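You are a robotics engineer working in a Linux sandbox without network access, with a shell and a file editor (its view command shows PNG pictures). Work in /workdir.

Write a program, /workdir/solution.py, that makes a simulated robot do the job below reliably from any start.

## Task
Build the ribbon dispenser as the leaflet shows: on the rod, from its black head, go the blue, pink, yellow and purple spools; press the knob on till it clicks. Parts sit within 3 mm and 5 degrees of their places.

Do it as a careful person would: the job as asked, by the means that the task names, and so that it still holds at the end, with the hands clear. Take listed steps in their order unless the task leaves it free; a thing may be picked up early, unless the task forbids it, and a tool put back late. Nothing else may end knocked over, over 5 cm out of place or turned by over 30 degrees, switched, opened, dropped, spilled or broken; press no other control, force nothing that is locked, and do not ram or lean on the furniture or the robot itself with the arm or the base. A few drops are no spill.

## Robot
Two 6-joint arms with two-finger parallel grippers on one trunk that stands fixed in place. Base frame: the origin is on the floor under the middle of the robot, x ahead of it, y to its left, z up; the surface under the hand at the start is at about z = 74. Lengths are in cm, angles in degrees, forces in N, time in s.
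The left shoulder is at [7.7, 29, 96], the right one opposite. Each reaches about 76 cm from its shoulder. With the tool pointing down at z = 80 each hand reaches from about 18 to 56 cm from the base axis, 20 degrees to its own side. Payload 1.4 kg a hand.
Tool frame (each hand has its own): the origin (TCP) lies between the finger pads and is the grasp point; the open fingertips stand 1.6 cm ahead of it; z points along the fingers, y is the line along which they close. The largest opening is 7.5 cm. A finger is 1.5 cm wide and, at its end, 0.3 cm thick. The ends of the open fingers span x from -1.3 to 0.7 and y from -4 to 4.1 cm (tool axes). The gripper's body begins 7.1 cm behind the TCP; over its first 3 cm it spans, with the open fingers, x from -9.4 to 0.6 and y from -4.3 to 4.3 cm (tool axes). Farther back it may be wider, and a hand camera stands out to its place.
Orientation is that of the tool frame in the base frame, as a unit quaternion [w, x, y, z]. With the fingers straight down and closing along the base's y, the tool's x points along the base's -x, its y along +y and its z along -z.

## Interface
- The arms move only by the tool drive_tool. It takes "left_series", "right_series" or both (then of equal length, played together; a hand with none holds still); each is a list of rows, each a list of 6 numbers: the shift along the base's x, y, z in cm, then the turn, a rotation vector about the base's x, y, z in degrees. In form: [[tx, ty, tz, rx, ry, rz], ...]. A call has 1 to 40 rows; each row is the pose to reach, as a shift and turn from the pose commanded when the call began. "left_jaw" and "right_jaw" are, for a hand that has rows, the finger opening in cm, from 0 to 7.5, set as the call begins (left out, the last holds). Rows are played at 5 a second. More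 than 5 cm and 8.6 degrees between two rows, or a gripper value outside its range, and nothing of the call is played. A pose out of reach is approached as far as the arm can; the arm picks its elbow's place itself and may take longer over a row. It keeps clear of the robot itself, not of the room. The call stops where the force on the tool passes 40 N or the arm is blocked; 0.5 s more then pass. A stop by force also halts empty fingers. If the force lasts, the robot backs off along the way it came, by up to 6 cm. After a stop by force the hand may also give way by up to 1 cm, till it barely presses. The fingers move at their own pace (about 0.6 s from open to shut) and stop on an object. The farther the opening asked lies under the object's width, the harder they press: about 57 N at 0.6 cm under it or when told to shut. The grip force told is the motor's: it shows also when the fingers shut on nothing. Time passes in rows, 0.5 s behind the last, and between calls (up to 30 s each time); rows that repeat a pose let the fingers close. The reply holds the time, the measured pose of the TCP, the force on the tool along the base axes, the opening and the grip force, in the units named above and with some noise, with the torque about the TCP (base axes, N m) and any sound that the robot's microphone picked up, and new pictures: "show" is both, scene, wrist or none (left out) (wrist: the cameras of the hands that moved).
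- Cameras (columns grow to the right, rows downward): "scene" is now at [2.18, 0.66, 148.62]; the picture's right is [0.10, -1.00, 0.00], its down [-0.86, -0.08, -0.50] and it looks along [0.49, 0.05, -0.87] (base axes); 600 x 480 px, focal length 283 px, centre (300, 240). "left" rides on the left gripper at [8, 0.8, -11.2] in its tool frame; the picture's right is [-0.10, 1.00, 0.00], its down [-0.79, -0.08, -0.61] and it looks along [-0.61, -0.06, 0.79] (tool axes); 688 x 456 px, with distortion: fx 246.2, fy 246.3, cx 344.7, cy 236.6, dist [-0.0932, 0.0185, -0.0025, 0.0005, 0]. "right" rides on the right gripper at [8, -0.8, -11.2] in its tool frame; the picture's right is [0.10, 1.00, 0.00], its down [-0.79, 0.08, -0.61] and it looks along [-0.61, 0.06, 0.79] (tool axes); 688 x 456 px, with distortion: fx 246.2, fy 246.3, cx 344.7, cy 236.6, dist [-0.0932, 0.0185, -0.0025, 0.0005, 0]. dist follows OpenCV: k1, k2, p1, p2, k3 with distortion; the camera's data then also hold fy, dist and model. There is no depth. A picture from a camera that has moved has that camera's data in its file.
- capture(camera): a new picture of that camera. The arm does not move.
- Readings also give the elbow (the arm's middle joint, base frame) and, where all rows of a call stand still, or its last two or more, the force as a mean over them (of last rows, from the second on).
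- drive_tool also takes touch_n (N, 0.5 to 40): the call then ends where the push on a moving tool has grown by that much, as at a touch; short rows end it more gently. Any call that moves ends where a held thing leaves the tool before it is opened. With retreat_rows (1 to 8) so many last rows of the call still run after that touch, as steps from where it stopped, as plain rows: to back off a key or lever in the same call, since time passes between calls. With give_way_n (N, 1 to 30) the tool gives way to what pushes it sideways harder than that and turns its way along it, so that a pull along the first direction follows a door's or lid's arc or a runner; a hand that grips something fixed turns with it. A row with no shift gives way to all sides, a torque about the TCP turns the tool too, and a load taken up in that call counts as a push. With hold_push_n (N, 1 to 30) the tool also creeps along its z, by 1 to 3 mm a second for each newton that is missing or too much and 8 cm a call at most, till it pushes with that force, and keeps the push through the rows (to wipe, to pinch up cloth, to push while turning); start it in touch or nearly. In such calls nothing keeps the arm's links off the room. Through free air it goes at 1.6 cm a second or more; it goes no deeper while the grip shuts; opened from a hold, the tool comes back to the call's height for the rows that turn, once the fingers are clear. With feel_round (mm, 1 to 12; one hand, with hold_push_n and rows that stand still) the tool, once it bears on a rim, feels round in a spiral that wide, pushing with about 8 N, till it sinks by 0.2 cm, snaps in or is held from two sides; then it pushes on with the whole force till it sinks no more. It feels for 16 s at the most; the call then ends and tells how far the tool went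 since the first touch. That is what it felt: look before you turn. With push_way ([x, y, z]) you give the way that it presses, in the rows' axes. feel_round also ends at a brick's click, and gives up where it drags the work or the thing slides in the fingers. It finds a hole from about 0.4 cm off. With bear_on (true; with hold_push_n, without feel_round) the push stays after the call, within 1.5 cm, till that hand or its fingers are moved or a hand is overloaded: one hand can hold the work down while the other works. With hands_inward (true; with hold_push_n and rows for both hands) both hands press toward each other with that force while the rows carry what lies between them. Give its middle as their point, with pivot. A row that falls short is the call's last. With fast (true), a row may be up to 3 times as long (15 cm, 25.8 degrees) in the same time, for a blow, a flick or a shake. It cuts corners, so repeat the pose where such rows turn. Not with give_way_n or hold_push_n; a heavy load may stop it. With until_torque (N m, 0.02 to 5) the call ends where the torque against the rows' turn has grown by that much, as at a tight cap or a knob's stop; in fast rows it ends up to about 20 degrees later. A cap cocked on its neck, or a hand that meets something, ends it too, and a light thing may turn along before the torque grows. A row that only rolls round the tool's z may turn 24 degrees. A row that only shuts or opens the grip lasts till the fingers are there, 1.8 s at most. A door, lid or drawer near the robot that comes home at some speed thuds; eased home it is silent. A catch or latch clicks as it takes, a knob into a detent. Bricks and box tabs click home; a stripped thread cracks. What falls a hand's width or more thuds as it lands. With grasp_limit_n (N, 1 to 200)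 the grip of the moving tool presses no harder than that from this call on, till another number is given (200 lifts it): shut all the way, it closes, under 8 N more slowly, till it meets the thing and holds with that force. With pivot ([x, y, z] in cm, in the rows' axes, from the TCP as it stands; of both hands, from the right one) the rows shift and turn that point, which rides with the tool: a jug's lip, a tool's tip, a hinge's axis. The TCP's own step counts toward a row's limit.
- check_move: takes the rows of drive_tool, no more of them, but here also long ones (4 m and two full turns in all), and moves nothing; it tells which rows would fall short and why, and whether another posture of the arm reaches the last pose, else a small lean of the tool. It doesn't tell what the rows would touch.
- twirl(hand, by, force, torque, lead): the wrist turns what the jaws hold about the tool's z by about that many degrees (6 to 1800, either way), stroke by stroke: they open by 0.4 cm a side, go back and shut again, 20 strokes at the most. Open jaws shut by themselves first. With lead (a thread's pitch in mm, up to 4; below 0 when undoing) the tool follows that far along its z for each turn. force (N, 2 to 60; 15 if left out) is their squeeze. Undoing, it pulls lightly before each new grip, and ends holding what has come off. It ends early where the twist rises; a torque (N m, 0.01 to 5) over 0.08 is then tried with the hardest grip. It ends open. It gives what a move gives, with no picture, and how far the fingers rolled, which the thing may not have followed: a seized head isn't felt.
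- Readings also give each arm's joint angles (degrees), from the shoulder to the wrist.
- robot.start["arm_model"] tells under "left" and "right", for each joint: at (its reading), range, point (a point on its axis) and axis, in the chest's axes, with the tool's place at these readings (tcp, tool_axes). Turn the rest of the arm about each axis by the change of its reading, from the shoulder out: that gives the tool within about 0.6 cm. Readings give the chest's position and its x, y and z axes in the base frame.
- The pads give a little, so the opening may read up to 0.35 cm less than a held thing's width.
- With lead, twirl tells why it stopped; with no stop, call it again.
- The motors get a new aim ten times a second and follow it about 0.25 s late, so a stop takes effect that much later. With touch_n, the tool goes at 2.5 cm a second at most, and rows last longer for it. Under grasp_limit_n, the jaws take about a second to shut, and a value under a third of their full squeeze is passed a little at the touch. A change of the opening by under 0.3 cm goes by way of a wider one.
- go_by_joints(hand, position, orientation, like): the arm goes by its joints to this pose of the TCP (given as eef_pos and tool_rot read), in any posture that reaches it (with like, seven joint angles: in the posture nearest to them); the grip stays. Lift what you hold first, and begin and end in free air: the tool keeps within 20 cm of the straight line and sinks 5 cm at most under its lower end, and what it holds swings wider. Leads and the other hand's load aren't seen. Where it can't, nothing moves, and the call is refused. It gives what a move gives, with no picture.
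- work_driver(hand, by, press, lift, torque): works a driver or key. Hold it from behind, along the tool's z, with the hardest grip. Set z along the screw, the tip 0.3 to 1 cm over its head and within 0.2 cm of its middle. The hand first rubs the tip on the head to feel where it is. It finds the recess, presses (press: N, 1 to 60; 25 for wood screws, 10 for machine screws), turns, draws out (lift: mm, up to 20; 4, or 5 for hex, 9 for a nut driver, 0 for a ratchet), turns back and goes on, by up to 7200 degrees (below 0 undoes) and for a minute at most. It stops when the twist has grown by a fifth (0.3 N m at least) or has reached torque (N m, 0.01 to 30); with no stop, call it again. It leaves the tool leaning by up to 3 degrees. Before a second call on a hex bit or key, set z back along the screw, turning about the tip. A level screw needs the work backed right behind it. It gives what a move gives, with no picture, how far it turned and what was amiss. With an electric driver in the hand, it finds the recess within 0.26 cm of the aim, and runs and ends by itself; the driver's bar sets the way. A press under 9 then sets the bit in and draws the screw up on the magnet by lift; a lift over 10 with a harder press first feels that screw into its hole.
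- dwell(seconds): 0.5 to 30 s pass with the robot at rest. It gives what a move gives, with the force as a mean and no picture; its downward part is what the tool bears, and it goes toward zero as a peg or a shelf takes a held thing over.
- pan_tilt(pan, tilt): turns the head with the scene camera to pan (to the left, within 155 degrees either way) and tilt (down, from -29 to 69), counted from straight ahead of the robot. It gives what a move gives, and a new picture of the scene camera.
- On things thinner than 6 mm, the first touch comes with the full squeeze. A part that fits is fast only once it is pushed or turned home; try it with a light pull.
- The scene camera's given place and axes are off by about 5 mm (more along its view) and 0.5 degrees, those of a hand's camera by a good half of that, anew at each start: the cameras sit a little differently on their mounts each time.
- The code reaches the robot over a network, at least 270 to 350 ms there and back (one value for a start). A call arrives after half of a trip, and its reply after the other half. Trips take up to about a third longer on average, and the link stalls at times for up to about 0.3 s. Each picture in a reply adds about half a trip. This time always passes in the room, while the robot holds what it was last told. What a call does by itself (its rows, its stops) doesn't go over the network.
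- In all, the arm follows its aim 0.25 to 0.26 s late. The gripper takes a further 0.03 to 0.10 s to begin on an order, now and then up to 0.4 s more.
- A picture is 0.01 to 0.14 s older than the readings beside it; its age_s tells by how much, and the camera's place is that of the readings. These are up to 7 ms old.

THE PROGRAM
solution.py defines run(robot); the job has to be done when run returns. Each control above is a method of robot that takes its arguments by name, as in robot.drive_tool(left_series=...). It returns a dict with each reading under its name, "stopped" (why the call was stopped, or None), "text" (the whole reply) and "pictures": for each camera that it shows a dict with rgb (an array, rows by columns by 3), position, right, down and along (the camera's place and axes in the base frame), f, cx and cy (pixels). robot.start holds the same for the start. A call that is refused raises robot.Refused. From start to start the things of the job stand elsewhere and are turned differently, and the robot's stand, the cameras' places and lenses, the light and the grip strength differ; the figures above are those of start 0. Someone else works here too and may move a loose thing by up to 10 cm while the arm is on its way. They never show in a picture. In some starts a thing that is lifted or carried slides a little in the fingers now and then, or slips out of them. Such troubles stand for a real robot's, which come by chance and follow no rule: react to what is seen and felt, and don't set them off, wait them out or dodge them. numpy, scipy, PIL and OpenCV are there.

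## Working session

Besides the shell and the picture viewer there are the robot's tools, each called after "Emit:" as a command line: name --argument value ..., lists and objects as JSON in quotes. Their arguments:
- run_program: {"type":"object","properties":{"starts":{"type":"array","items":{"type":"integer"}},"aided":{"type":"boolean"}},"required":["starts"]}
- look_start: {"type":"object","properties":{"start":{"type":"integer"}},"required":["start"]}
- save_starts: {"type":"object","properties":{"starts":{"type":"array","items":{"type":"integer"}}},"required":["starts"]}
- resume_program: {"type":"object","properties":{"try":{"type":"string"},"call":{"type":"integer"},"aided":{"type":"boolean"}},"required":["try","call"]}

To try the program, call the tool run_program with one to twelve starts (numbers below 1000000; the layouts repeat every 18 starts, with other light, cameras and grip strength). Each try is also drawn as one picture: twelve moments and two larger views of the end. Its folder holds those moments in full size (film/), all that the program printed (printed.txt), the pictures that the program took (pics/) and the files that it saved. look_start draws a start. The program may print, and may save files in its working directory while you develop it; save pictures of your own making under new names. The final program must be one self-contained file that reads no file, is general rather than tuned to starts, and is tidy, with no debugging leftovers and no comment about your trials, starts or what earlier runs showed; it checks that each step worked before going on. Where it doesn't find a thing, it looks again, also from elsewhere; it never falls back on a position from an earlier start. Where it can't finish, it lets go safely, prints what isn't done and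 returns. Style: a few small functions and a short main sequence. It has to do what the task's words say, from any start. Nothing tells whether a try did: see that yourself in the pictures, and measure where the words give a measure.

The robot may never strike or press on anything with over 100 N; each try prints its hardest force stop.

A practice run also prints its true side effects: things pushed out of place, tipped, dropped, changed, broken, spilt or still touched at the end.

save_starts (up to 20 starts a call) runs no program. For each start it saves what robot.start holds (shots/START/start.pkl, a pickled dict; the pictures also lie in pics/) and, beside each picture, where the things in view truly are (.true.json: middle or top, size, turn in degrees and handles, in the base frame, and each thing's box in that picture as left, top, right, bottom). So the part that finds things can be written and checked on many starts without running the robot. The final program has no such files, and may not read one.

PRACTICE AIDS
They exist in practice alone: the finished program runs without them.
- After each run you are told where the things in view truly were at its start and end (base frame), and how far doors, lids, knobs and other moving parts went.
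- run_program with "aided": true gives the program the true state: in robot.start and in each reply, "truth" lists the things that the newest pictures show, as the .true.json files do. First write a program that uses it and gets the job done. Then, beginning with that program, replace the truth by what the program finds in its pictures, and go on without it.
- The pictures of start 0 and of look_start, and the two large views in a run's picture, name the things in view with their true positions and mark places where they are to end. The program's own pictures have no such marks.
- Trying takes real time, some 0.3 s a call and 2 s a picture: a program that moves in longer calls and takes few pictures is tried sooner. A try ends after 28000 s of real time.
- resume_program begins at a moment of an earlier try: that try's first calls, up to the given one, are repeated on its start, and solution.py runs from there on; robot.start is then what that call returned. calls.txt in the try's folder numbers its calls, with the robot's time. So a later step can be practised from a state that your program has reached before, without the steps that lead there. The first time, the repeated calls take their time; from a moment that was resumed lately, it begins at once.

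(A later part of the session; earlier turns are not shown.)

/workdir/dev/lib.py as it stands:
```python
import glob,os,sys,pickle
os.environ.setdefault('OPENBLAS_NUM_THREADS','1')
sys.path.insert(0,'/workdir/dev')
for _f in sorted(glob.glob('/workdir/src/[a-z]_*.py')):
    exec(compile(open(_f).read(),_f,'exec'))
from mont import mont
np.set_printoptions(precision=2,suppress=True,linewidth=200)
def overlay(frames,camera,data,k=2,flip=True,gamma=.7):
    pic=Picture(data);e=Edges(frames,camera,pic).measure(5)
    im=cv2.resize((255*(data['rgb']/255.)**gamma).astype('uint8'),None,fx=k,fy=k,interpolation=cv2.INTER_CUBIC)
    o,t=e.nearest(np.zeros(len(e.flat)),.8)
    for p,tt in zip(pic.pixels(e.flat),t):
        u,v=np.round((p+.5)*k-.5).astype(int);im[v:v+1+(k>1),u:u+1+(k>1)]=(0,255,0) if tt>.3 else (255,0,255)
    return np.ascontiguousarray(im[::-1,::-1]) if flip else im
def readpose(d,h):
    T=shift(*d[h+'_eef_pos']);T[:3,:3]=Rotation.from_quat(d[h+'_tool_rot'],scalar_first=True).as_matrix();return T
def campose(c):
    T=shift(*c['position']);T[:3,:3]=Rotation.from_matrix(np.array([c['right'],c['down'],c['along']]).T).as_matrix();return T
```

```bash
cd /workdir; cat src/i_handle.py src/k_main.py; cat dev/dbg.py
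```

```text
# ---------------------------------------------------------------- handling parts

def nearest(part, goal):
    """Of the poses in which the part looks as it does at the goal, the one that takes the least turn."""
    now = part.pose
    pose = max((goal @ twin for twin in part.twins), key=lambda twin: np.sum(twin[:3, :3] * now[:3, :3]))
    return pose @ turn(z=swing(pose[:3, 0], now[:3, 0], pose[:3, 2])) if len(part.twins) > 4 else pose


def miss(part, goal):
    """The shift and turn that would take the part to the goal."""
    return between(part.pose, nearest(part, goal))


def is_at(part, goal, length, degrees):
    off = miss(part, goal)
    return norm(off[:3]) < length and norm(off[3:]) < degrees


def is_missing(part):
    return part.match < 0.22 and lacks(part)


def reach_round(job, part, hold, looks):
    """Brings the open fingers round the part, looking on the way, and tells where the tool should then be."""
    arm, planned = hold.arm, part.pose
    for _ in range(looks):
        job.look(arm, part)
        off = between(planned, part.pose)
        if norm(off[:3]) > 1.0 or norm(off[3:]) > 14 or (is_missing(part) and part.parent is not job.base):
            raise Trouble(f"the {part.name} is no longer where it was")
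        goal = part.pose @ inv(planned) @ hold.pose
        if arm.reach(goal) < -0.5:
            raise Trouble(f"the {part.name} is out of reach")
        if norm(goal[:3, 3] - arm.tool.place) > 0.12:
            arm.move(goal, 0.7, exact=True)
    return goal


def close_on(job, part, hold, looks):
    """Grips the part. If that fails, a loose part has to be looked for again."""
    arm = hold.arm
    try:
        goal = reach_round(job, part, hold, looks)
        for rise in (0.2, 0.4, None):
            if norm(goal[:3, 3] - arm.tool.place) < 0.6:
                arm.grip(0)
            excess = arm.width - hold.grip.width
            if -0.75 < excess < 0.35:
                break
            arm.grip(hold.grip.opening)
            if excess < 0 or not rise:
                hold.grip.cost += 1.5
                raise Trouble(f"the fingers missed the {part.name}")
            arm.move(drawn_up(goal, rise), exact=True)
    except Trouble:
        if part.parent is job.board:
            job.lose(part)
        raise
    centred = shift(*arm.tool.pose[:3, 1] * ((arm.tool.place - goal[:3, 3]) @ arm.tool.pose[:3, 1]))
    doubt = (0.15, 0.08, 0.15), (0.7, 3, 0.7)
    job.scene.put(part, arm.tool, centred @ goal @ inv(hold.grip.tool), doubt, arm.tool.pose)
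    arm.held, arm.hold, part.pinched = part, hold._replace(pose=arm.tool.pose), arm.width


def pick(job, part, hold):
    job.other(hold.arm).park()
    if hold.arm.held is not part:
        hold.arm.travel(drawn_up(hold.pose, 5), jaw=hold.grip.opening)
        close_on(job, part, hold, 2)


def follow_slide(job, arm, eyes):
    """Finds in those hands' last pictures whether the held part has slid down in the fingers, and how far."""
    scene, part, found = job.scene, arm.held, []
    views, before = [(eye.camera, job.pictures[eye.camera]) for eye in eyes], (part.local, scene.spread.copy())
    slides = [(down, 0, 0) for down in np.arange(-1.2, 4.5 if part in job.uprights else 2, 0.6)]
    for down, aside, twist in slides + [(0.6, 0.8, 0), (0.6, -0.8, 0), *((0.3, 0, t) for t in (-30, -12, 12, 30))]:
        pose = drawn_up(arm.tool.pose, -down) @ shift(aside) @ turn(y=twist) @ before[0]
        for doubt in (0.35, 0.1):
            scene.put(part, arm.tool, pose, ((doubt, 0.04, doubt), (0.5, 18 * doubt, 0.5)), arm.tool.pose)
            edges, slopes = outline(job, part, views, int(4 + 50 * doubt))
            pose = pose @ step(edges.search(slopes, scene.root(part), scene.random, 30))
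        part.local = inv(arm.tool.pose) @ pose
        edges = outline(job, part, views, 4)[0]
        far = norm(apply(part.local, part.skin.mean(0)) - apply(before[0], part.skin.mean(0))) > 0.35
        support = edges.weight * edges.lit @ (edges.nearest(0 * edges.weight, 1.3)[1] - 0.3)
        if support > 20 or not far:
            found.append((0.72 * support - 2 if far else support, far, part.local))
    _, far, part.local = max(found, key=lambda each: each[0], default=(0, False, None))
    part.found = found  # DEV
    if not far:
        part.local, scene.spread = before
    for view in views * int(far):
        scene.fit(*view)
    off = between(arm.hold.grip.tool, inv(part.local))
    if norm(off[:3]) > 0.8 or norm(off[3:]) > 11:
        arm.revise_grip(2 * norm(off[:3]))
        raise Trouble(f"the {part.name} has slid in the fingers")


def carry(job, arm, goal):
    """Takes the held part to a pose of the tool, and sees how it sits in the fingers there."""
    arm.travel(goal)
    job.scene.loosen(arm.held, ((0.25, 0.02, 0.25), (0.2, 5, 0.2)), arm.tool.pose)
    job.look(arm, arm.held)
    follow_slide(job, arm, [arm])
    if is_missing(arm.held):
        raise Trouble(f"the {arm.held.name} is not seen in the fingers")


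def guide(arm, goal, free=False, sway=0.0, pivot=0.0):
    """Moves the held part straight to the goal; with sway, it rocks by so many degrees on the way."""
    tool = nearest(arm.held, goal) @ inv(arm.held.local)
    if sway:
        arm.wriggle(tool, sway, pivot)
    arm.move(tool, 0.5, exact=True, free=free)


def align(job, arm, frame, local, length, degrees, eyes=None, free=True):
    """Moves the held part to a pose in that frame, again and again till the hands' cameras show it there."""
    part = arm.held
    for _ in range(4):
        guide(arm, frame.pose @ local, free)
        if free and norm(arm.force) > 9:
            raise Trouble(f"the {part.name} bears on something")
        job.scene.loosen(part, ((0.05, 0.02, 0.05), (0.2, 1, 0.2)), arm.tool.pose)
        for eye in eyes or [arm]:
            job.look(eye, part)
        follow_slide(job, arm, eyes or [arm])
        if is_at(part, frame.pose @ local, length, degrees):
            break


def release(arm):
    """Opens the fingers a little, and leaves the part on what is under it."""
    arm.let_go()
    arm.grip(arm.width + 1.3)


def withdraw(arm):
    arm.clear = drawn_up(arm.tool.pose, 5)
    arm.move(arm.clear, 0.6)


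def regrip(job, part, first, down, up):
    """Picks the part up, lays it down in another way and, if there is a hold for that, takes it again."""
    lying, arm = down.pose @ inv(down.grip.tool), down.arm
    pick(job, part, first)
    carry(job, arm, shift(z=2) @ down.pose)
    align(job, arm, job.floor, shift(z=0.5) @ lying, 0.4, 2 if part in job.uprights else 4)
    guide(arm, lying)
    release(arm)
    job.scene.put(part, job.board, lying @ inv(down.grip.let_go), (0.3, 4))
    if up and same_pinch(down, up):
        arm.move(up.pose, 1.2)
        return close_on(job, part, up, 1)
    withdraw(arm)
    if up:
        pick(job, part, up)


def ever_closer(job):
    """Lets the hand come nearer to other things from round to round, and in the last ones brush them."""
    try:
        for job.least_room in (0.3, -0.2, -1.2):
            yield
    finally:
        job.least_room = 0.3


def plan(job, part, goal, aside, arms):
    """The holds by which the part comes into a hand, and those in which it can then be set at the goal."""
    for _ in ever_closer(job):
        held = {(arm, arm.hold.grip): arm.hold for arm in job.arms if arm.held is part}
        starts = held or holds(job, part, part.pose, itertools.product(job.arms, part.grips))
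        good_enough = [(arm, grip) for arm, grip in held if arm in arms and grip.cost < POOR]
        ends = holds(job, part, goal, [*itertools.product(arms, part.grips), *good_enough], aside)
        both = [key for key in starts if key in ends]
        if both:
            return [starts[min(both, key=lambda key: starts[key].cost + ends[key].cost)]], ends
        if not held and not any(hold.cost < POOR + 0.5 for hold in starts.values()):
            starts |= holds(job, part, part.pose, itertools.product(job.arms, part.odd_grips))
        way = starts and ends and stopover(job, part, best_of(starts, 160 // len(part.twins) + 5), ends)
        if way:
            return way, ends
    if part.parent is job.board:
        job.lose(part)
    raise Trouble(f"there is no way to grip the {part.name}")


def fetch(job, part, home, rise, aside=0.0, arms=None):
    """Takes the part to that far above and to the left of a place in the base, and tells which hand holds it."""
    for thing in filter(job.is_lost, [job.base, *job.parts]):
        if not find(job, thing) and thing in (job.base, part):
            raise Trouble(f"the {thing.name} was not found")
    for _ in range(3):
        planned = job.base.pose
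        way, ends = plan(job, part, planned @ home, aside * planned[:3, 1], arms or job.arms)
        (pick if len(way) == 1 else regrip)(job, part, *way)
        if way[-1]:
            end = ends[way[-1].arm, way[-1].grip]
            end.arm.bound_for = [end.pose]
            carry(job, end.arm, job.base.pose @ shift(0, aside, rise) @ inv(planned) @ end.pose)
            return end.arm
    raise Trouble(f"the {part.name} cannot be taken as it must be held")


def take_hold(job, part, arms, ways):
    """Grips a part where it sits, and tells with which hand."""
    for _ in ever_closer(job):
        for hold in best_of(holds(job, part, part.pose, itertools.product(arms, ways)), 1).values():
            pick(job, part, hold)
            return hold.arm
    raise Trouble(f"no hand has room for the {part.name}")


def back_off(arm):
    """Takes the hand back to where it last was in free air; the fingers keep only what they carry."""
    if not arm.held:
        arm.grip(arm.width + 1.0)
    arm.move(drawn_up(arm.tool.pose, 3) if arm.clear is None else arm.clear, 0.5)


def put_back(arm):
    """Lays a held part down where the hand took it."""
    if arm.held:
        arm.travel(drawn_up(arm.hold.pose, 3))
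        arm.play(arm.line(arm.hold.pose, 0.3), touch_n=8)
        release(arm)
        withdraw(arm)
# ---------------------------------------------------------------- the whole job

def recover(job, keep):
    """Gets both hands clear after a step went wrong; unless told to keep it, a hand lays down what it holds."""
    for action, arm in itertools.product([back_off, Arm.park] + [put_back, Arm.park] * (not keep), job.arms):
        with contextlib.suppress(Trouble, job.robot.Refused):
            action(arm)
    for arm in job.arms:
        if arm.held:
            arm.revise_grip(POOR / 3)


def persist(job, task, *arguments):
    """Tries a task several times, and tells whether it worked."""
    for keep in (True, True, True, True, False) * 2:
        try:
            task(job, *arguments)
            return True
        except (Trouble, job.robot.Refused, ValueError) as trouble:
            print(f"{task.__name__}: {trouble}")
            recover(job, keep)
    return False


def run(robot):
    job = Job(robot)
    steps = [("finding the kit", survey),
             *((f"the {side} upright", set_upright, part) for side, part in zip(("right", "left"), job.uprights)),
             *((f"the {part.name}", set_spool, part) for part in job.spools),
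             ("the spools' spacing", space_spools),
             ("the rod", set_rod, job.rod),
             ("the knob", set_knob, job.knob),
             ("the spools' spacing on the rod", space_spools),
             ("the handle", set_handle, job.handle),
             ("the last check", look_over)]
    while steps and persist(job, *steps[0][1:]):
        steps.pop(0)
    recover(job, keep=False)
    print("Not done: " + ", ".join(name for name, *_ in steps) if steps else "The dispenser is built.")
"""dev hooks: logging, overlays, checkpoints"""
import lib,time,copy
from lib import *
import builtins
import functools
class _U(pickle.Unpickler):
    def find_class(s,m,n):
        if n=='Grip' and s.old:return collections.namedtuple('Grip','a b c d',defaults=(None,)*2)
        return super().find_class(m,n)
def unpickle(path):
    for old in (False,True):
        try:u=_U(open(path,'rb'));u.old=old;r=u.load()
        except TypeError:continue
        return r
def log_to_file():
    f=open('log.txt','a',buffering=1);real=builtins.print
    def pr(*a,**k):real(*a,**{**k,'file':f})
    lib.print=pr;globals()['print']=pr
    return pr
ST={'n':0,'t':0,'cpu':time.process_time()}
_call=Job.call
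def call(self,control,**a):
    ST['calls']=ST.get('calls',0)+1
    if ST['calls']>ST.get('most',9999):raise SystemExit
    r=_call(self,control,**a);ST['n']+=1;ST['t']=r.get('time',ST['t'])
    if r.get('truth'):ST['truth']=r['truth']
    if r.get('pictures'):ST['pic']=r['pictures']
    extra=[l for l in r['text'].splitlines() if not l.startswith(('left_','right_','left joints','right joints','time','chest','head','pictures','truth','stops so'))]
    if extra and control!='capture':print(f"  [{ST['n']}]",control,str(extra)[:260])
    return r
Job.call=call
def snap(job,name):
    r,job.robot=job.robot,None;p,job.pictures=job.pictures,{}
    pickle.dump((job,ST['n']),open(name,'wb'));job.robot=r;job.pictures=p
def lite(job):
    return [(job.scene.frames.index(f.parent) if f.parent else None,f.local.copy()) for f in job.scene.frames],job.scene.spread.astype('float32')
def save(job,cam,data,tag):
    im=overlay(job.scene.frames,cam,data,flip=tag!='scene')
    cv2.imwrite(f"o{ST['n']:04d}_{tag}.jpg",im[...,::-1],[cv2.IMWRITE_JPEG_QUALITY,88,cv2.IMWRITE_JPEG_SAMPLING_FACTOR,cv2.IMWRITE_JPEG_SAMPLING_FACTOR_444])
_look=Job.look
def look(self,arm,*u):
    before=arm.tool.pose;st=lite(self)
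    try:_look(self,arm,*u)
    finally:
        save(self,arm.camera,ST['pic'][arm.side],arm.side)
        pickle.dump((st,lite(self)[0],arm.side,[self.scene.frames.index(f) for f in u],ST['pic'][arm.side],ST.get('truth')),open(f"l{ST['n']:04d}.pkl",'wb'))
        print(f"  [{ST['n']}] look {arm.side[0]}",between(before,arm.tool.pose),' '.join(f'{f.name[:4]} {f.shown:.0f}/{f.match:.2f}' for f in [self.board,self.base,*u]))
Job.look=look
def rel(job,f,ref=None):
    T=inv((ref or job.base).pose)@f.pose;return np.r_[T[:3,3],rotvec(T)]
def resume(robot,path):
    job,ST['n']=unpickle(path);job.robot=robot;job.sounds=''
    new=Job(Fake(pickle.load(open('/workdir/shots/0/start.pkl','rb'))))
    for f,g in zip(job.scene.frames,new.scene.frames):
        for a in job.arms:
            if a.held is f and getattr(a,'hold',None) and a.hold.grip in f.grips:a.hold=a.hold._replace(grip=g.grips[f.grips.index(a.hold.grip)])
        f.home,f.twins,f.rests,f.grips,f.odd_grips=g.home,g.twins,g.rests,g.grips,g.odd_grips
        if 'hand' not in f.name:f.shape,f.skin=g.shape,g.skin
        for k,v in g.__dict__.items():f.__dict__.setdefault(k,v)
    for a,b in ((job,new),(job.left,new.left),(job.right,new.right)):
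        for k,v in b.__dict__.items():a.__dict__.setdefault(k,v)
    return job
class Fake:
    def __init__(s,start):s.start=start
    def pan_tilt(s,**k):return s.start
def nominal(job,s=0):
    B=job.board.pose
    P=[shift(3.5,0,0),shift(3.5,16.5,.2),shift(3.5,22.5,.2),shift(4.5,-25,1.3),shift(-4,-16,1.3),shift(4.5,-16,1.3),shift(-4,-25,1.3),shift(-5.8,29.5,2)@turn(90),shift(-6,-10,.9),shift(-6,2,.6)]
    if s%18==3:P[8]=shift(-15.4,5,.3)
    if s%18==13:P[9]=shift(-15.2,12.6,0)@turn(z=-4)
    return P
def load_look(run,n,job=None,after=True):
    job=job or pickle.load(open(f'/workdir/runs/{run}/survey.pkl','rb'))[0]
    st,aft,side,u,pic,truth=pickle.load(open(f'/workdir/runs/{run}/l{n:04d}.pkl','rb'))
    for f,(p,l) in zip(job.scene.frames,aft if after else st[0]):f.parent,f.local=(None if p is None else job.scene.frames[p]),l
    job.scene.spread=st[1].astype(float);arm=job.left if side=='left' else job.right
    job.pictures[arm.camera]=Picture(pic)
    return job,arm,pic,[job.scene.frames[k] for k in u],truth

_overview=Job.overview
def overview(self,*a,**k):
    _overview(self,*a,**k)
    if not isinstance(self.robot,Fake):pickle.dump(ST['pic']['scene'],open(f"s{ST['n']:04d}.pkl",'wb'))
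Job.overview=overview

_play=Arm.play
def play(self,commands,jaw=None,**o):
    drops=ST.get('drops',{})
    if self.held and sys._getframe(2).f_code.co_name=='travel':
        k=self.job.parts.index(self.held)
        if drops.get(k) and (u:=drops[k].pop(0)):
            n=max(2,min(int(u*len(commands)) if u<1 else u,len(commands)-5));part=self.held;print('DROP',part.name,n,'of',len(commands))
            _play(self,commands[:n]);part.pinched,p=-9,part.pinched
            _play(self,commands[n:n+4],self.width+2.5);part.pinched=p
            commands,jaw=(commands[n+4:]+commands[-1:]*6)[:6],0
    try:return _play(self,commands,jaw,**o)
    finally:print(f"  [{ST['n']}] {self.side[0]} {sys._getframe(1).f_code.co_name} {len(commands)} t{ST['t']:.0f} lag",between(commands[-1],self.reading.pose),'w%.2f'%self.width,self.force.round(0))
Arm.play=play
def traced(name,after=None):
    f=getattr(lib,name)
    @functools.wraps(f)
    def g(*a,**k):
        print(name,*[getattr(x,'name',getattr(x,'side','')) for x in a]);r=f(*a,**k)
        if after:after(r,*a)
        return r
    setattr(lib,name,g);globals()[name]=g
for _n in ('pick','regrip','find','set_upright','set_spool','watch','space_spools','set_rod','set_knob','set_handle','recover','put_back'):traced(_n)
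traced('feed',lambda r,job,*a:print('   tip',a[1:],r,job.base.local[:3,3]))
_gauge=lib.gauge
def gauge(job,cam,s):
    y=_gauge(job,cam,s);ST['g']=ST.get('g',[])[-3:]+[round(float(y),2)]
    if s is job.spools[3]:print('GAUGE',ST['g'],true_state())
    return y
lib.gauge=gauge
traced('spot',lambda r,job,cam,f,*_:print('   ',r,'%.2f'%f.score,rel(job,f,job.board)))
traced('spot_fallen',lambda r,job,f,v:print('   %.2f'%r,rel(job,f,job.board),sorted([round(float(x[0]),2) for x in f.found])[::-1][:4]))
_is_at=lib.is_at
def is_at(part,goal,l,d):
    print('      miss',part.name[:6],miss(part,goal));return _is_at(part,goal,l,d)
lib.is_at=is_at
_te=Job.tell_ends
def te(self,f,*a):
    b,p=f.right_way_round,f.pose
    try:_te(self,f,*a)
    finally:
        if abs(b-f.right_way_round)>.5:print('   ends',f.name,'%.1f -> %.1f'%(b,f.right_way_round),'FLIP' if p[:3,2]@f.pose[:3,2]<0 else '')
Job.tell_ends=te
_fu=Job.follow_up
def fu(self,cam,f):
    p=f.pose;m=f.match;_fu(self,cam,f);print('  FOLLOW',f.name,'%.0f %.2f %.2f'%(f.shown,m,f.match),between(p,f.pose))
Job.follow_up=fu
def state(job):
    return ' '.join(f"{f.name[:2]}{f.local[1,3]:.2f}" if f not in job.uprights else f"peg{apply(f.local,PEG_TOP*Z)[1]:.2f}" for f in job.seated(job.parts))
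def true_state():
    T={t['name']+str(t['centre'][1]>0)*('upright' in t['name']):t['centre'] for t in ST.get('truth') or []};b=T.get('dispenser base',[0,0,0])
    return ' '.join(f"{n[:2] if 'spool' in n[-6:] else n[-5:]}{c[1]-b[1]:.1f}" for n,c in T.items() if abs(c[0]-b[0])<1 and abs(c[1]-b[1])<9)
_persist=lib.persist
def persist(job,task,*a):
    ST['step']=ST.get('step',-1)+1
    if ST['step']<ST.get('skip',0):return True
    if ST['step']>=ST.get('stop',99):return False
    r=_persist(job,task,*a);snap(job,f"step{ST['step']}.pkl")
    print(f"STEP {ST['step']} {task.__name__} {r} call {ST['n']} t{ST['t']:.0f} cpu{time.process_time():.0f}",state(job),'|',true_state())
    return r
lib.persist=persist
def go(robot,run=None,after=None,stop=99,troubles=8,drops={},most=750):
    """runs the whole job, or resumes behind a step"""
    log_to_file();ST['most']=most;ST['stop']=stop;ST['drops']=drops
    if isinstance(drops,list):
        r=np.random.default_rng();ST['drops']={}
        for k in drops:ST['drops'].setdefault(k,[]).append(int(r.integers(7,26)))
    if run:
        job=resume(robot,run if run.endswith('.pkl') else f'/workdir/runs/{run}/step{after}.pkl');ST['skip']=after+1
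        real=lib.Job
        def once(r):lib.Job=real;return job
        lib.Job=once
    _rec=lib.recover
    def rec(job,keep):
        ST['tr']=ST.get('tr',0)+1;snap(job,f"tr{ST['n']}.pkl")
        if ST['tr']>troubles and sys.exc_info()[0]:raise SystemExit
        _rec(job,keep)
    lib.recover=rec
    try:lib.run(robot)
    except SystemExit:print('GAVE UP')
    except Exception:
        import traceback;print('GAVE UP CRASH',traceback.format_exc());builtins.print('CRASH')
_fs=lib.follow_slide
def fs(job,arm,eyes):
    part=arm.held;l=part.local
    try:_fs(job,arm,eyes)
    finally:print('   inhand',part.name,between(arm.hold.grip.tool,inv(part.local)),'SLIDE %s'%between(l,part.local) if l is not part.local else '')
lib.follow_slide=fs
_span=lib.span
def span(job):
    r=_span(job)
    if r!=ST.get('span'):print('   span %.2f'%r,-miss(job.knob,job.base.pose@job.knob.home)[:3])
    ST['span']=r;return r
lib.span=span
_kag=lib.keep_above_ground
def kag(part):
    z=part.local[2,3];_kag(part)
    if part.local[2,3]-z>.08:print('  RAISED',part.name,'%.2f'%(part.local[2,3]-z),part.local[:3,3],rotvec(part.local))
lib.keep_above_ground=kag
_plan=lib.plan
def plan_(job,part,*a):
    print('   plan',part.name,rel(job,part,job.board));return _plan(job,part,*a)
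lib.plan=plan_
```

```bash
cd /workdir; cat src/j_steps.py; cat dev/s2 dev/lg
```

```text
# ---------------------------------------------------------------- the leaflet's steps

SLIDING = grips(5.2, shift(z=-0.2), (108, 100, 116, 92, 124), 1.15)  # these touch neither neighbour of a spool


def unsettle(job, share=1.0):
    """Allows for a touch: the base slides, the uprights lean in their slots, and other parts slide between them."""
    job.scene.loosen(job.base, (np.array([0.15, 0.3, 0]) * share, (0, 0, share)))
    for part in job.seated(job.parts):
        if part in job.uprights:
            job.scene.loosen(part, ((0.02, 0, 0.01), (2.5 * share, 0.1, 0.3)), part.pose @ shift(z=0.7))
        else:
            job.scene.loosen(part, ((0.01, 0.2 * share, 0.01), 0.3), job.base.pose @ shift(*part.local[:3, 3]))


def seat(job, part, y=None):
    """Notes that the part sits where the other parts hold it: in its place, or slid along to that y."""
    slid = shift() if y is None else shift(y=y - part.home[1, 3])
    job.scene.put(part, job.base, job.base.pose @ slid @ part.home, (0.03, 0.3))


def stand_by(job, arm, places, yaw, dip, *unsure):
    """Lets a free hand look at places of the base, from the front turned by yaw."""
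    watch(job, arm, apply(job.base.pose, places), rotvec(job.base.pose)[2] + yaw, dip, 21)
    job.look(arm, job.base, *unsure)
    if job.other(arm).held in unsure:
        follow_slide(job, job.other(arm), job.arms)


def check(job, part, home, length, degrees):
    if is_missing(part) or not is_at(part, job.base.pose @ home, length, degrees):
        raise Trouble(f"the {part.name} is not where it should be")


def leave(job, arm, eyes, home, length):
    """Lets go of the part, draws the hand away, and sees that the part has stayed in its place."""
    part = arm.held
    release(arm)
    withdraw(arm)
    job.scene.put(part, job.board, job.base.pose @ home, (0.12, 1.5))
    unsettle(job, 0.6)
    job.look(eyes, job.base, part)
    check(job, part, home, length, 6)
    seat(job, part, (inv(job.base.pose) @ part.pose)[1, 3] if part not in job.uprights else None)


def dip_in(job, arm, depth):
    """Sweeps a corner of the upright's foot inward into its slot, then along it till the whole foot drops in."""
    part, side = arm.held, -np.sign(arm.held.home[1, 3])
    rim = part.home @ shift(z=BASE_TOP - SLOT_FLOOR)
    end = 1 if arm.reach(job.base.pose @ rim @ shift(0.35) @ turn(y=4) @ inv(part.local)) > 2 else -1
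    leaning = turn(-3 * side, 4 * end)
    align(job, arm, job.base, rim @ shift(-0.5 * end, -0.3 * side, 0.6) @ leaning, 0.15, 0.8, [arm, job.other(arm)])
    for x, y, z, sway in ((-0.5, -0.3, 0, 0), (-0.5, 0.65, -depth, 0.6), (0.35, 0.15, 0.03 - depth, 0.6)):
        guide(arm, job.base.pose @ rim @ shift(x * end, y * side, z) @ leaning, sway=sway, pivot=UPRIGHT_TOP)
    guide(arm, job.base.pose @ rim @ shift(0.25 * end, 0, -0.7), sway=0.6, pivot=UPRIGHT_TOP)
    unsettle(job)
    job.scene.loosen(part, ((0.05, 0.02, 0.05), (0.2, 2.5, 0.2)), arm.tool.pose)
    job.look(job.other(arm), job.base, part)
    return miss(part, job.base.pose @ rim)[2] > 0.38


def set_upright(job, part):
    arm = fetch(job, part, part.home, 3.5)
    helper, foot = job.other(arm), apply(part.home, [(x, -0.6 * arm.sign, 2.5) for x in (-2.5, 0, 2.5)])
    stand_by(job, helper, foot, 60 * arm.sign, 35, part)
    align(job, arm, job.base, shift(z=2.7) @ part.home, 0.35, 1.5, [arm, helper])
    if not any(dip_in(job, arm, depth) for depth in (0.08, 0.22, -0.05)):
        raise Trouble("the upright does not go into its slot")
    align(job, arm, job.base, shift(z=0.1) @ part.home, 0.4, 4, [helper], free=False)
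    check(job, part, part.home, 0.6, 6)
    leave(job, arm, helper, part.home, 0.35)


def set_spool(job, part):
    """Lowers a spool into the free end of the cradle and slides it left; the pink one pushes the blue one home."""
    y = np.interp(part.home[1, 3], SPOOL_YS[:0:-1], (-4.15, -1.4, 1.55))
    seated = job.seated([spool for spool in job.spools if spool is not part])
    home = shift(y=y - part.home[1, 3]) @ part.home
    beside = min((spool.local[1, 3] for spool in seated), default=SLOT_Y)
    aside = np.clip(beside - SPOOL_WIDE - 0.7, -4.25, y) - y
    above = max(aside, -3.6 - y)
    arm = fetch(job, part, home, 7.8, above)
    align(job, arm, job.base, shift(y=above, z=5.8) @ home, 0.3, 2)
    if above > aside:
        align(job, arm, job.base, shift(y=aside, z=5.5) @ home, 0.15, 1.5)
    align(job, arm, job.base, shift(y=aside, z=0.45) @ home, 0.3, 2)
    check(job, part, shift(y=aside, z=0.45) @ home, 0.7, 8)
    guide(arm, job.base.pose @ shift(z=0.15) @ home)
    for count, pushed in enumerate(seated[::-1], 1):
        seat(job, pushed, max(pushed.local[1, 3], y + count * SPOOL_WIDE))
    leave(job, arm, arm, home, 0.7)


def gauge(job, camera, spool):
    """Where along the cradle a spool sits, from where its colour ends toward the middle."""
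    y, eye = spool.home[1, 3], apply(inv(job.base.pose), camera.place)
    phases = np.arctan2(eye[2] - CRADLE_Z, eye[0]) + np.linspace(-0.3, 0.7, 24)[:, None]
    band = 2.55 * np.cos(phases), y - np.sign(y) * np.linspace(0, 2.8, 140), CRADLE_Z + 2.55 * np.sin(phases)
    seen = apply(inv(camera.pose) @ job.base.pose, np.stack(np.broadcast_arrays(*band), -1))
    colours = job.pictures[camera].sample(seen[..., :2] / seen[..., 2:]).mean(0)
    own, neighbour = colours[:25].mean(0), colours[-25:].mean(0)
    if angle((np.log(own + 2) @ TINT)[1:], tint_of(spool.shape[0].paint)[1:]) > 35:
        raise Trouble(f"the {spool.name} is not seen in its place")
    share = (colours ** 1.4 @ np.linalg.pinv([own ** 1.4, neighbour ** 1.4, np.ones(3)]))[:, 0]
    return y - np.sign(y) * (2.8 * np.mean(share > 0.5) - SPOOL_WIDE / 2)


def space_spools(job, limits=(0.13, 0.16, 0.19, 0.22)):
    """Slides the inner spools, and with them the outer ones, till all four are seen in their places."""
    for limit in limits:
        job.left.park()
        unsettle(job)
        stand_by(job, job.right, [(-2, y, 7) for y in SPOOL_YS], 0, 40, *job.uprights)
        if job.seated([job.handle]) and is_missing(job.handle):
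            job.lose(job.handle)
            raise Trouble("the handle has come off")
        ys = np.array([gauge(job, job.right.camera, spool) for spool in job.spools])
        for spool, y in zip(job.spools, ys):
            seat(job, spool, y)
        offs = (ys - SPOOL_YS) * np.sign(SPOOL_YS)
        offs[[0, 3]] = np.minimum(offs[[0, 3]], 0)
        if max(abs(offs)) < limit:
            return
        outer, inner, side = (0, 1, 1) if abs(offs).argmax() < 2 else (3, 2, -1)
        spool = job.spools[inner]
        arm = take_hold(job, spool, job.arms, SLIDING)
        job.scene.put(spool, arm.tool, job.base.pose @ shift(y=offs[inner] * side) @ spool.home, (0.02, 0.1))
        for beyond in (0.22 * (offs[outer] < -0.1), 0, 0):
            guide(arm, job.base.pose @ shift(y=beyond * side) @ spool.home, free=True)
        release(arm)
        seat(job, spool)
        withdraw(arm)
    raise Trouble("the spools do not stay in their places")


def mouth(job, upright):
    """Where the rod enters an upright; z runs along the line through both holes."""
    right, left = (apply(part.pose, HOLE_Z * Z) for part in job.uprights)
    way = unit(right - left)
    return pose_of(apply(upright.pose, HOLE_Z * Z) - 0.5 * way, [np.cross(Z, way), Z, way])


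def feed(job, upright, depth, sway=0.0):
    """Moves the rod's tip to that depth in an upright's hole, and tells where in the hole it is then seen."""
    goal = mouth(job, upright) @ shift(z=depth - ROD_END)
    goal = goal @ shift(z=min((inv(job.base.pose) @ goal)[1, 3] - HEAD_Y, 0))
    guide(job.left, goal, free=depth < 0 and upright is job.uprights[1], sway=sway)
    unsettle(job)
    for eye in (job.right, job.left):
        job.look(eye, job.base, *job.uprights)
    if upright is job.uprights[1]:
        follow_slide(job, job.left, job.arms)
    tip = apply(inv(mouth(job, upright)) @ job.rod.pose, ROD_END * Z)
    if norm(tip[:2]) > 0.7:
        raise Trouble("the rod is out of line")
    return tip


def thread(job, upright):
    """Takes the rod's thin tip, and then the step behind it, through an upright."""
    tip = -Z
    for attempt in range(6):
        if tip[2] < 0.35:
            for _ in range(3):
                if norm(feed(job, upright, -0.4)[:2]) < 0.15:
                    break
            tip = feed(job, upright, 0.8, 1.8 * (attempt > 0))
        else:
            tip = feed(job, upright, 2.2, 1.6)
        if tip[2] > ROD_END - ROD_STEP + 0.35:
            return
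    raise Trouble("the rod does not go through an upright")


def set_rod(job, part):
    fetch(job, part, shift(y=0.5) @ part.home, 0, ROD_END + 1, [job.left])
    for yaw, dip in ((30, 58), (0, 22)):
        stand_by(job, job.right, [(-2.6, SLOT_Y, AXIS_Z), (-0.5, 10, 5.7), (-0.5, 14, 5.7)], yaw, dip, part)
    align(job, job.left, job.base, shift(y=ROD_END + 0.6) @ part.home, 0.25, 0.8, job.arms)
    job.scene.put(part, job.left.tool, part.pose, (0.02, 0.1))
    thread(job, job.uprights[1])
    stand_by(job, job.right, [(0, -7.2, AXIS_Z), (-2.7, -4, AXIS_Z)], 50, 25)
    thread(job, job.uprights[0])
    feed(job, job.uprights[0], 3)
    check(job, part, part.home, 0.6, 4)
    release(job.left)
    seat(job, part)
    withdraw(job.left)


def press_together(job, force):
    """Lets both hands push toward each other, and ease off again."""
    still = [[0.0] * 6] * 8
    for push in (force, 1):
        job.call("drive_tool", left_series=still, right_series=still, hands_inward=True, hold_push_n=push)
    for arm in job.arms:
        arm.aim, arm.checks = arm.reading.pose, 0


def span(job):
    return norm(job.left.reading.place - job.right.reading.place)


def clicked(job):
    return "snap" in job.sounds or "click" in job.sounds


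def press_on(job, aim):
    """Tries the knob on the rod's tip, presses ever harder if it goes on, and tells whether it is then fast."""
    for _ in range(2):
        guide(job.right, job.base.pose @ shift(y=-1.7) @ aim, free=True)
    apart, job.sounds = span(job), ""
    guide(job.right, job.base.pose @ shift(y=-0.15) @ aim)
    for force, depth in ((7, 0.75), (14, 1.35), (22, 1.35), (30, 1.35)):
        if apart - span(job) > depth and not clicked(job):
            press_together(job, force)
    if not clicked(job):
        guide(job.right, job.base.pose @ shift(y=-1.7) @ aim)
    return clicked(job) or apart - span(job) > 1.35


def set_knob(job, part):
    """The right hand presses the knob on while the left one holds the rod by its head."""
    fetch(job, part, part.home, 0, -2.4, [job.right])
    unsettle(job)
    stand_by(job, job.left, [(-2.6, -SLOT_Y, AXIS_Z), (-0.3, KNOB_Y, AXIS_Z)], -15, 22, part, job.rod)
    align(job, job.right, job.base, shift(y=-1.8) @ part.home, 0.2, 1.5, [job.right, job.left])
    job.scene.put(part, job.right.tool, part.pose, (0.01, 0.1))
    take_hold(job, job.rod, [job.left], job.rod.grips)
    guide(job.left, job.base.pose @ job.rod.home)
    seat(job, job.left.let_go())
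    unsettle(job, 0.5)
    job.look(job.right, job.base)
    steady = job.left.aim
    for x, z in ((0, 0.03), (0, 0.25), (0.22, 0.12), (-0.22, 0.12), (0, -0.2), (0, 0.45)):
        if press_on(job, shift(x, 0, z) @ part.home):
            break
        job.left.drive([steady] * 2)
    else:
        raise Trouble("the knob does not click")
    job.left.grip(job.left.width + 1.3)
    release(job.right)
    seat(job, part)
    for arm in job.arms:
        withdraw(arm)


def on_peg(upright, rise, tilt):
    """The handle's pose in the base with a hole that far above the upright's peg, and tilted about that hole."""
    peg = apply(upright.local, PEG_TOP * Z)
    return shift(*peg + rise * Z) @ turn(tilt) @ shift(0, -np.sign(peg[1]) * SLOT_Y, 0.6)


def set_handle(job, part):
    """Hooks the handle on the peg that leans more, draws that along till the other peg fits, and presses it down."""
    arm = fetch(job, part, part.home, 3.2)
    eyes = [arm, job.other(arm)]
    unsettle(job)
    stand_by(job, eyes[1], [(-1.2, y, HANDLE_Z) for y in (-SLOT_Y, 0, SLOT_Y)], 0, 22, part, *job.uprights)
    second, first = sorted(job.uprights, key=lambda upright: abs(on_peg(upright, 0, 0)[1, 3]))
    tilt = -4 * np.sign(first.home[1, 3])
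    align(job, arm, job.base, on_peg(first, 0.35, tilt), 0.12, 0.8, eyes)
    guide(arm, job.base.pose @ on_peg(first, -0.6, tilt))
    align(job, arm, job.base, on_peg(second, 0.25, tilt), 0.15, 1.2, eyes, free=False)
    guide(arm, job.base.pose @ on_peg(second, -0.7, 0))
    guide(arm, job.base.pose @ shift(z=-0.1) @ part.home)
    unsettle(job)
    job.scene.loosen(part, ((0.2, 0.02, 0.2), (0.2, 4, 0.2)), arm.tool.pose)
    job.look(eyes[1], part, *job.uprights)
    check(job, part, part.home, 0.45, 3)
    leave(job, *eyes, part.home, 0.45)


def look_over(job):
    """Sees that the spools and the handle have stayed in their places, and mends what has not."""
    if not job.seated([job.handle]):
        set_handle(job, job.handle)
    space_spools(job, (0.23, 0.23, 0.25))
#!/bin/bash
# short summary: troubles, follow-ups that moved something, last step and gauge
for r in "$@"; do echo "== $r"; /workdir/dev/sm $r | grep -vE "^==|\[0 0 0 0 0 0\]|heard: snap|the held thing left|heard: thud" | awk '/STEP/{split($0,a," ");s=s" "a[2]":"a[6];l=$0;next} /GAUGE/{g++;G=$0;next} /reach/{if(r++>0)next} {print} END{print s;print l;print g" x "G}'; done
#!/bin/bash
# lg RUN [from] [to]: compact log
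f=/workdir/runs/$1/log.txt
sed -n "${2:-1},${3:-\$}p" $f | sed -E 's/\[ +/[/g; s/ +\]/]/g; s/([^0-9])0\.([0-9])/\1.\2/g; s/-0\.([] ])/0\1/g; s/([0-9])\.([] ])/\1\2/g' | tr -s ' '
```

Emit:
run_program --starts '[1001,1005]' --aided true

```text
start 1001: the program ran to its end; ended at 1232 s after 362 calls; force stops 0; side effects: none; picture: runs/046_start1001/film.png
truly, at the start (base frame, cm): dispenser upright middle [50.0, 26.5, 80.0], turned -90.0 degrees; dispenser upright middle [50.0, 32.5, 80.0], turned -90.0 degrees; blue ribbon spool middle [51.0, -15.0, 75.9], turned -90.0 degrees; pink ribbon spool middle [42.5, -6.0, 75.9], turned -90.0 degrees; yellow ribbon spool middle [51.0, -6.0, 75.9], turned -90.0 degrees; purple ribbon spool middle [42.5, -15.0, 75.9], turned -90.0 degrees; steel spool rod middle [40.7, 33.2, 76.6], turned 0.0 degrees; dispenser handle middle [40.5, 12.0, 75.2], turned -90.0 degrees; red rod knob middle [40.5, 0.0, 75.5], turned -90.0 degrees; red napkin middle [41.4, -39.5, 75.7], its own corners [[48.0, -29.7, 74.5], [43.7, -36.4, 74.0], [33.8, -49.0, 74.1], [45.9, -38.3, 77.8]], 28% lying open; folded cream t-shirt middle [62.3, -39.3, 77.1], turned -89.0 degrees; folded cream t-shirt middle [61.7, -38.7, 75.0], turned -91.0 degrees
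truly, at the end (base frame, cm): dispenser upright middle [50.0, 3.9, 80.6], turned -90.0 degrees; dispenser upright middle [50.0, 16.1, 80.6], turned -89.0 degrees; blue ribbon spool middle [50.0, 14.2, 79.7], turned 0.0 degrees; pink ribbon spool middle [50.0, 11.5, 79.7], turned 0.0 degrees; yellow ribbon spool middle [50.0, 8.5, 79.7], turned 0.0 degrees; purple ribbon spool middle [50.0, 5.7, 79.7], turned 0.0 degrees; steel spool rod middle [50.1, 10.4, 79.6], turned 0.0 degrees; dispenser handle middle [50.1, 10.0, 85.0], turned -90.0 degrees; red rod knob middle [50.1, 2.5, 79.6], turned 0.0 degrees; red napkin middle [41.4, -39.5, 75.7], its own corners [[48.0, -29.7, 74.5], [43.7, -36.4, 74.0], [33.8, -49.0, 74.1], [45.9, -38.3, 77.8]], 28% lying open; folded cream t-shirt middle [62.3, -39.3, 77.1], turned -89.0 degrees; folded cream t-shirt middle [61.7, -38.7, 75.0], turned -91.0 degrees; ribbon project board middle [46.5, 10.0, 75.5], turned -90.0 degrees

start 1005: the program ran to its end; ended at 1364 s after 419 calls; force stops 3, the hardest at 40 N; side effects: none; picture: runs/046_start1005/film.png
truly, at the start (base frame, cm): dispenser upright middle [55.0, 21.5, 80.0], turned -90.0 degrees; dispenser upright middle [55.0, 27.5, 80.0], turned -90.0 degrees; blue ribbon spool middle [56.0, -20.0, 75.9], turned -90.0 degrees; pink ribbon spool middle [47.5, -11.0, 75.9], turned -90.0 degrees; yellow ribbon spool middle [56.0, -11.0, 75.9], turned -90.0 degrees; purple ribbon spool middle [47.5, -20.0, 75.9], turned -90.0 degrees; steel spool rod middle [45.7, 28.2, 76.6], turned 0.0 degrees; dispenser handle middle [45.5, 7.0, 75.2], turned -90.0 degrees; red rod knob middle [45.5, -5.0, 75.5], turned -90.0 degrees; red napkin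 middle [46.4, -44.5, 75.7], its own corners [[53.0, -34.7, 74.5], [48.7, -41.4, 74.0], [38.8, -54.0, 74.1], [50.9, -43.3, 77.8]], 28% lying open; ribbon project board middle [51.5, 5.0, 75.5], turned -90.0 degrees; dispenser base middle [55.0, 5.0, 76.1], turned -90.0 degrees; folded cream t-shirt middle [67.3, -44.3, 77.1], turned -89.0 degrees
truly, at the end (base frame, cm): dispenser upright middle [55.0, -1.1, 80.6], turned -90.0 degrees; dispenser upright middle [55.0, 11.1, 80.6], turned -90.0 degrees; blue ribbon spool middle [55.0, 9.2, 79.7], turned 0.0 degrees; pink ribbon spool middle [55.0, 6.3, 79.7], turned 0.0 degrees; yellow ribbon spool middle [55.0, 3.6, 79.7], turned 0.0 degrees; purple ribbon spool middle [55.0, 0.9, 79.7], turned 0.0 degrees; steel spool rod middle [55.1, 5.3, 79.6], turned 0.0 degrees; dispenser handle middle [55.0, 5.0, 85.0], turned -90.0 degrees; red rod knob middle [55.1, -2.6, 79.6], turned 180.0 degrees; red napkin middle [46.4, -44.5, 75.7], its own corners [[53.0, -34.7, 74.5], [48.7, -41.4, 74.0], [38.8, -54.0, 74.1], [50.9, -43.3, 77.8]], 28% lying open
```

```bash
cd /workdir; dev/s2 046_start1001 046_start1005; grep -h "RAISED\|  plan" runs/046_start1001/log.txt | head -50
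```

```text
== 046_start1001
112: FOLLOW handle 135 .29 .51 [.14 .25 .77 2.01 -19.6 -.38]
117: FOLLOW handle 143 .27 .73 [-.15 -.49 -.46 -5.52 12.46 .02]
121: FOLLOW handle 131 .29 .44 [.18 .2 -.27 -1.89 -10.74 .35]
202: FOLLOW handle 65 .25 .76 [-.02 .69 -.41 1.49 16.67 -.41]
324: [185] drive_tool ["right hand out of reach, approached as far as the arm can: row 1 (row 1: the arm can't take that pose from
602:The dispenser is built.
 0:12 1:40 2:72 3:101 4:128 5:158 6:203 7:223 8:271 9:303 10:324 11:353 12:356
593:STEP 12 look_over True call 356 t1213 cpu218 peg-6.07 peg6.08 bl4.14 pi1.52 ye-1.48 pu-4.28 ro6.58 kn-7.41 ha.11 | L6.1 bl4.2 
5 x 592:GAUGE [4.14, 1.52, -1.48, -4.28] L6.1 bl4.2 pi1.5 ye-1.5 pu-4.3 l rod.4 andle.0 knob-7.5
== 046_start1005
438: FOLLOW base 16 .12 .17 [-.02 .04 .04 .1 -.02 -.36]
554: [336] drive_tool ['stopped in row 10 (left hand): the force on the tool passed its limit at 40 N (the readings are from after
556:set_handle: the left arm was stopped
565: [342] drive_tool ['stopped in row 3 (left hand): the force on the tool passed its limit at 40 N (the readings are from after 
567:set_handle: the left arm was stopped
575: [346] drive_tool ['stopped in row 6 (left hand): the force on the tool passed its limit at 40 N (the readings are from after 
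577:set_handle: the left arm was stopped
683:The dispenser is built.
 0:12 1:47 2:84 3:114 4:145 5:175 6:204 7:225 8:276 9:318 10:322 11:392 12:413
674:STEP 12 look_over True call 413 t1346 cpu249 peg-6.11 peg6.08 bl4.14 pi1.32 ye-1.38 pu-4.10 ro6.54 kn-7.47 ha.00 | R-6.1 L6.1 
5 x 673:GAUGE [4.14, 1.32, -1.38, -4.1] R-6.1 L6.1 bl4.2 pi1.3 ye-1.4 pu-4.1 l rod.3 andle.0 knob-7.6
   plan upright [ 3.5  16.52  0.28  0.05  0.04 -0.99]
   plan upright [ 3.48 22.56  0.28 -0.09  0.1   0.21]
  RAISED handle 0.49 [-5.83  1.98  1.02] [  28.52   -4.18 -177.62]
   plan blue spool [  4.47 -25.07   1.37  -0.11  -0.27   0.12]
   plan pink spool [ -4.01 -16.06   1.36  -0.03   0.02   0.09]
   plan yellow spool [  4.51 -16.04   1.35   0.07  -0.05   0.06]
   plan purple spool [ -4.05 -25.04   1.35  -0.02  -0.06   0.09]
   plan rod [-5.82 29.54  1.97 89.69  0.32  0.3 ]
   plan knob [-5.99 -9.95  0.85  0.65 -0.15  0.11]
   plan handle [ -6.05   2.     0.58   1.27   0.28 179.89]
```

```bash
cd /workdir; dev/lg 046_start1005 520 600 | cut -c1-330
```

```text
 [312] r drive 13 t1034 lag [.07 -.01 -.09 .05 -.37 .28] w2.24 [2 1 1]
 span 16.10 [.07 -.16 -.05]
 [313] drive_tool ['heard: snap']
 span 15.50 [.04 .24 -.06]
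 [315] l grip 2 t1040 lag [.02 -.29 .13 -1.05 .27 .01] w3.57 [0 0 1]
 [316] r grip 2 t1041 lag [-.02 .05 -.01 .18 -.04 .06] w3.55 [1 0 0]
 [317] l drive 10 t1044 lag [-.13 -.32 -.35 -1.07 .26 .1] w3.57 [1 0 -1]
 [318] r drive 10 t1047 lag [-.1 .1 -.23 .1 -.25 -.06] w3.55 [1 1 -2]
STEP 9 set_knob True call 318 t1047 cpu206 peg-6.22 peg6.17 bl4.24 pi1.42 ye-1.41 pu-4.28 ro6.70 kn-7.60 | False-5.9 tTrue5.9 bl4.1 pi1.3 ye-1.4 pu-4.1 l rod.5 knob-7.5 base.0
space_spools 
 [319] l drive 36 t1056 lag [.04 -.59 .08 -.06 1.35 .63] w3.57 [1 0 0]
watch right 
 [320] r drive 7 t1059 lag [.01 .13 -.31 .06 -.07 -.05] w3.55 [0 1 -1]
 [321] r drive 31 t1066 lag [-.07 .31 .12 -.12 -.16 .54] w.51 [1 0 0]
 [322] look r [-.06 .13 -.06 .27 .19 -.27] boar 263/.86 base 166/.59 base 166/.59 upri 87/.60 upri 86/.69
GAUGE [4.08, 1.38, -1.38, -4.12] False-6.0 tTrue6.0 bl4.1 pi1.3 ye-1.4 pu-4.1 l rod.5 knob-7.4 base.0
STEP 10 space_spools True call 322 t1066 cpu209 peg-5.84 peg5.90 bl4.08 pi1.38 ye-1.38 pu-4.12 ro6.76 kn-7.36 | False-6.0 tTrue6.0 bl4.1 pi1.3 ye-1.4 pu-4.1 l rod.5 knob-7.4 base.0
set_handle handle
 plan handle [-6.04 1.97 .57 .07 1.63 -.14]
pick handle 
 [324] r drive 46 t1079 lag [.01 .1 .06 -.26 -.61 -.4] w.51 [1 0 0]
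 [325] l drive 36 t1087 lag [-.21 -.34 .01 1.52 -.02 .89] w3.57 [-1 1 0]
 [326] look l [-.01 -.11 .05 .35 -.09 .09] boar 35/.71 base 169/.63 hand 142/.61
 [327] l drive 17 t1092 lag [-.09 -.41 .04 1.36 -.07 .53] w3.57 [-2 0 0]
 [328] look l [-.01 -.11 -.01 .17 .02 -.42] boar 22/.69 base 162/.67 hand 119/.67
 [329] l drive 10 t1096 lag [-.04 -.08 .04 .23 -.03 .03] w3.57 [0 0 -1]
 [330] l grip 2 t1098 lag [.02 -.05 .07 .13 .14 -.03] w1.89 [0 0 0]
 [331] l drive 25 t1105 lag [-.12 -.01 -.03 .44 .73 .15] w1.89 [1 0 -1]
 [332] look l [-.56 .13 -.14 .08 .19 .07] boar 109/.64 base 0/.00 hand 107/.73
 inhand handle [0 -.22 .1 -.3 .56 -.6] 
watch right 
 [334] r drive 47 t1120 lag [.03 .19 .07 .15 -.31 .26] w.51 [0 0 1]
 [335] look r [-.13 .11 .03 -.08 .14 .34] boar 280/.77 base 174/.56 base 174/.56 hand 102/.64 upri 83/.51 upri 78/.57
 inhand handle [.01 -.17 .06 -.19 .72 -.61] 
 [336] drive_tool ['stopped in row 10 (left hand): the force on the tool passed its limit at 40 N (the readings are from after the stop); the commanded pose is now the measured one']
 [336] l drive 13 t1124 lag [-.25 -.63 -.62 -2.41 1.23 -.28] w1.89 [2 0 0]
set_handle: the left arm was stopped
recover 
 [337] l drive 4 t1126 lag [.16 .21 .06 .7 -.3 .34] w1.89 [2 -1 0]
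 [338] r grip 2 t1127 lag [-.03 .15 .04 .04 -.17 .21] w1.51 [0 0 0]
 [339] r drive 2 t1128 lag [-.11 .2 .03 -.04 -.01 .3] w1.51 [-1 -2 1]
 [341] r drive 45 t1140 lag [.03 .07 -.06 .06 -.17 .08] w1.51 [0 0 0]
set_handle handle
 plan handle [3.68 -.02 13.54 -.12 .99 -179.42]
pick handle 
 [342] drive_tool ['stopped in row 3 (left hand): the force on the tool passed its limit at 40 N (the readings are from after the stop); the commanded pose is now the measured one']
 [342] l drive 12 t1141 lag [.03 -.54 -.96 -.79 1.44 -.14] w1.89 [-30 13 10]
set_handle: the left arm was stopped
recover 
 [343] l drive 3 t1143 lag [-.04 .35 -.76 1.21 .67 .29] w1.89 [-3 3 -3]
 [344] r grip 2 t1144 lag [.04 .08 -.06 -.05 -.05 .07] w2.52 [0 0 0]
 [345] r drive 2 t1146 lag [.04 .08 -.06 -.05 -.05 .07] w2.52 [0 0 0]
set_handle handle
 plan handle [3.35 .12 12.9 -1.87 1.53 -179.48]
pick handle 
 [346] drive_tool ['stopped in row 6 (left hand): the force on the tool passed its limit at 40 N (the readings are from after the stop); the commanded pose is now the measured one']
 [346] l drive 12 t1148 lag [-.03 .23 -.5 .99 1.09 .64] w1.89 [2 0 1]
set_handle: the left arm was stopped
recover 
 [347] l drive 3 t1149 lag [-.23 .09 .02 -.04 .51 -.04] w1.89 [3 -1 0]
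 [348] r grip 2 t1151 lag [.04 .08 -.06 -.05 -.05 .07] w3.50 [0 0 0]
 [349] r drive 2 t1152 lag [.05 .08 -.06 -.05 -.05 .07] w3.50 [0 0 0]
set_handle handle
 plan handle [3.16 -.15 13.34 -1.92 .1 -179.73]
regrip handle 
pick handle 
 [350] l drive 35 t1168 lag [-.19 -.03 .34 -.13 -.21 -.33] w1.89 [0 0 0]
 [351] look l [.35 -.19 .15 -.57 .14 .06] boar 215/.71 base 205/.53 hand 115/.40
 inhand handle [-.02 -.02 0 .24 -.06 -.04] 
 [352] l drive 13 t1172 lag [-.1 -.03 .19 .15 -.1 -.16] w1.89 [-1 0 0]
 [353] look l [.07 .16 -.03 -.09 .09 .19] boar 213/.66 base 203/.56 hand 115/.43
 inhand handle [-.04 -.03 .01 .26 -.18 .06] 
 miss handle [.01 -.12 -.14 -.18 -.01 .09]
 [354] l drive 11 t1177 lag [.01 .04 -.03 -.21 .02 .04] w1.89 [-1 0 0]
 [355] l grip 2 t1178 lag [.13 .04 .04 -.24 -.09 .15] w3.18 [-1 1 0]
 [356] l drive 5 t1180 lag [.06 .02 -.13 -.34 .49 -.18] w3.18 [0 -1 -1]
 [357] look l [-.06 0 0 .09 .17 .05] boar 213/.51 base 203/.52 hand 101/.41
 [358] l drive 10 t1184 lag [0 -.05 .04 -.24 -.19 -.24] w3.18 [0 0 1]
 [359] l grip 2 t1185 lag [.02 .04 .01 -.18 -.11 -.03] w1.87 [0 0 1]
 [360] l drive 40 t1196 lag [-.17 .25 -.21 .52 .69 .32] w1.87 [2 -1 0]
 [361] look l [.07 -.25 -.11 1.12 -.14 -.01] boar 100/.53 base 0/.00 hand 75/.64
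```

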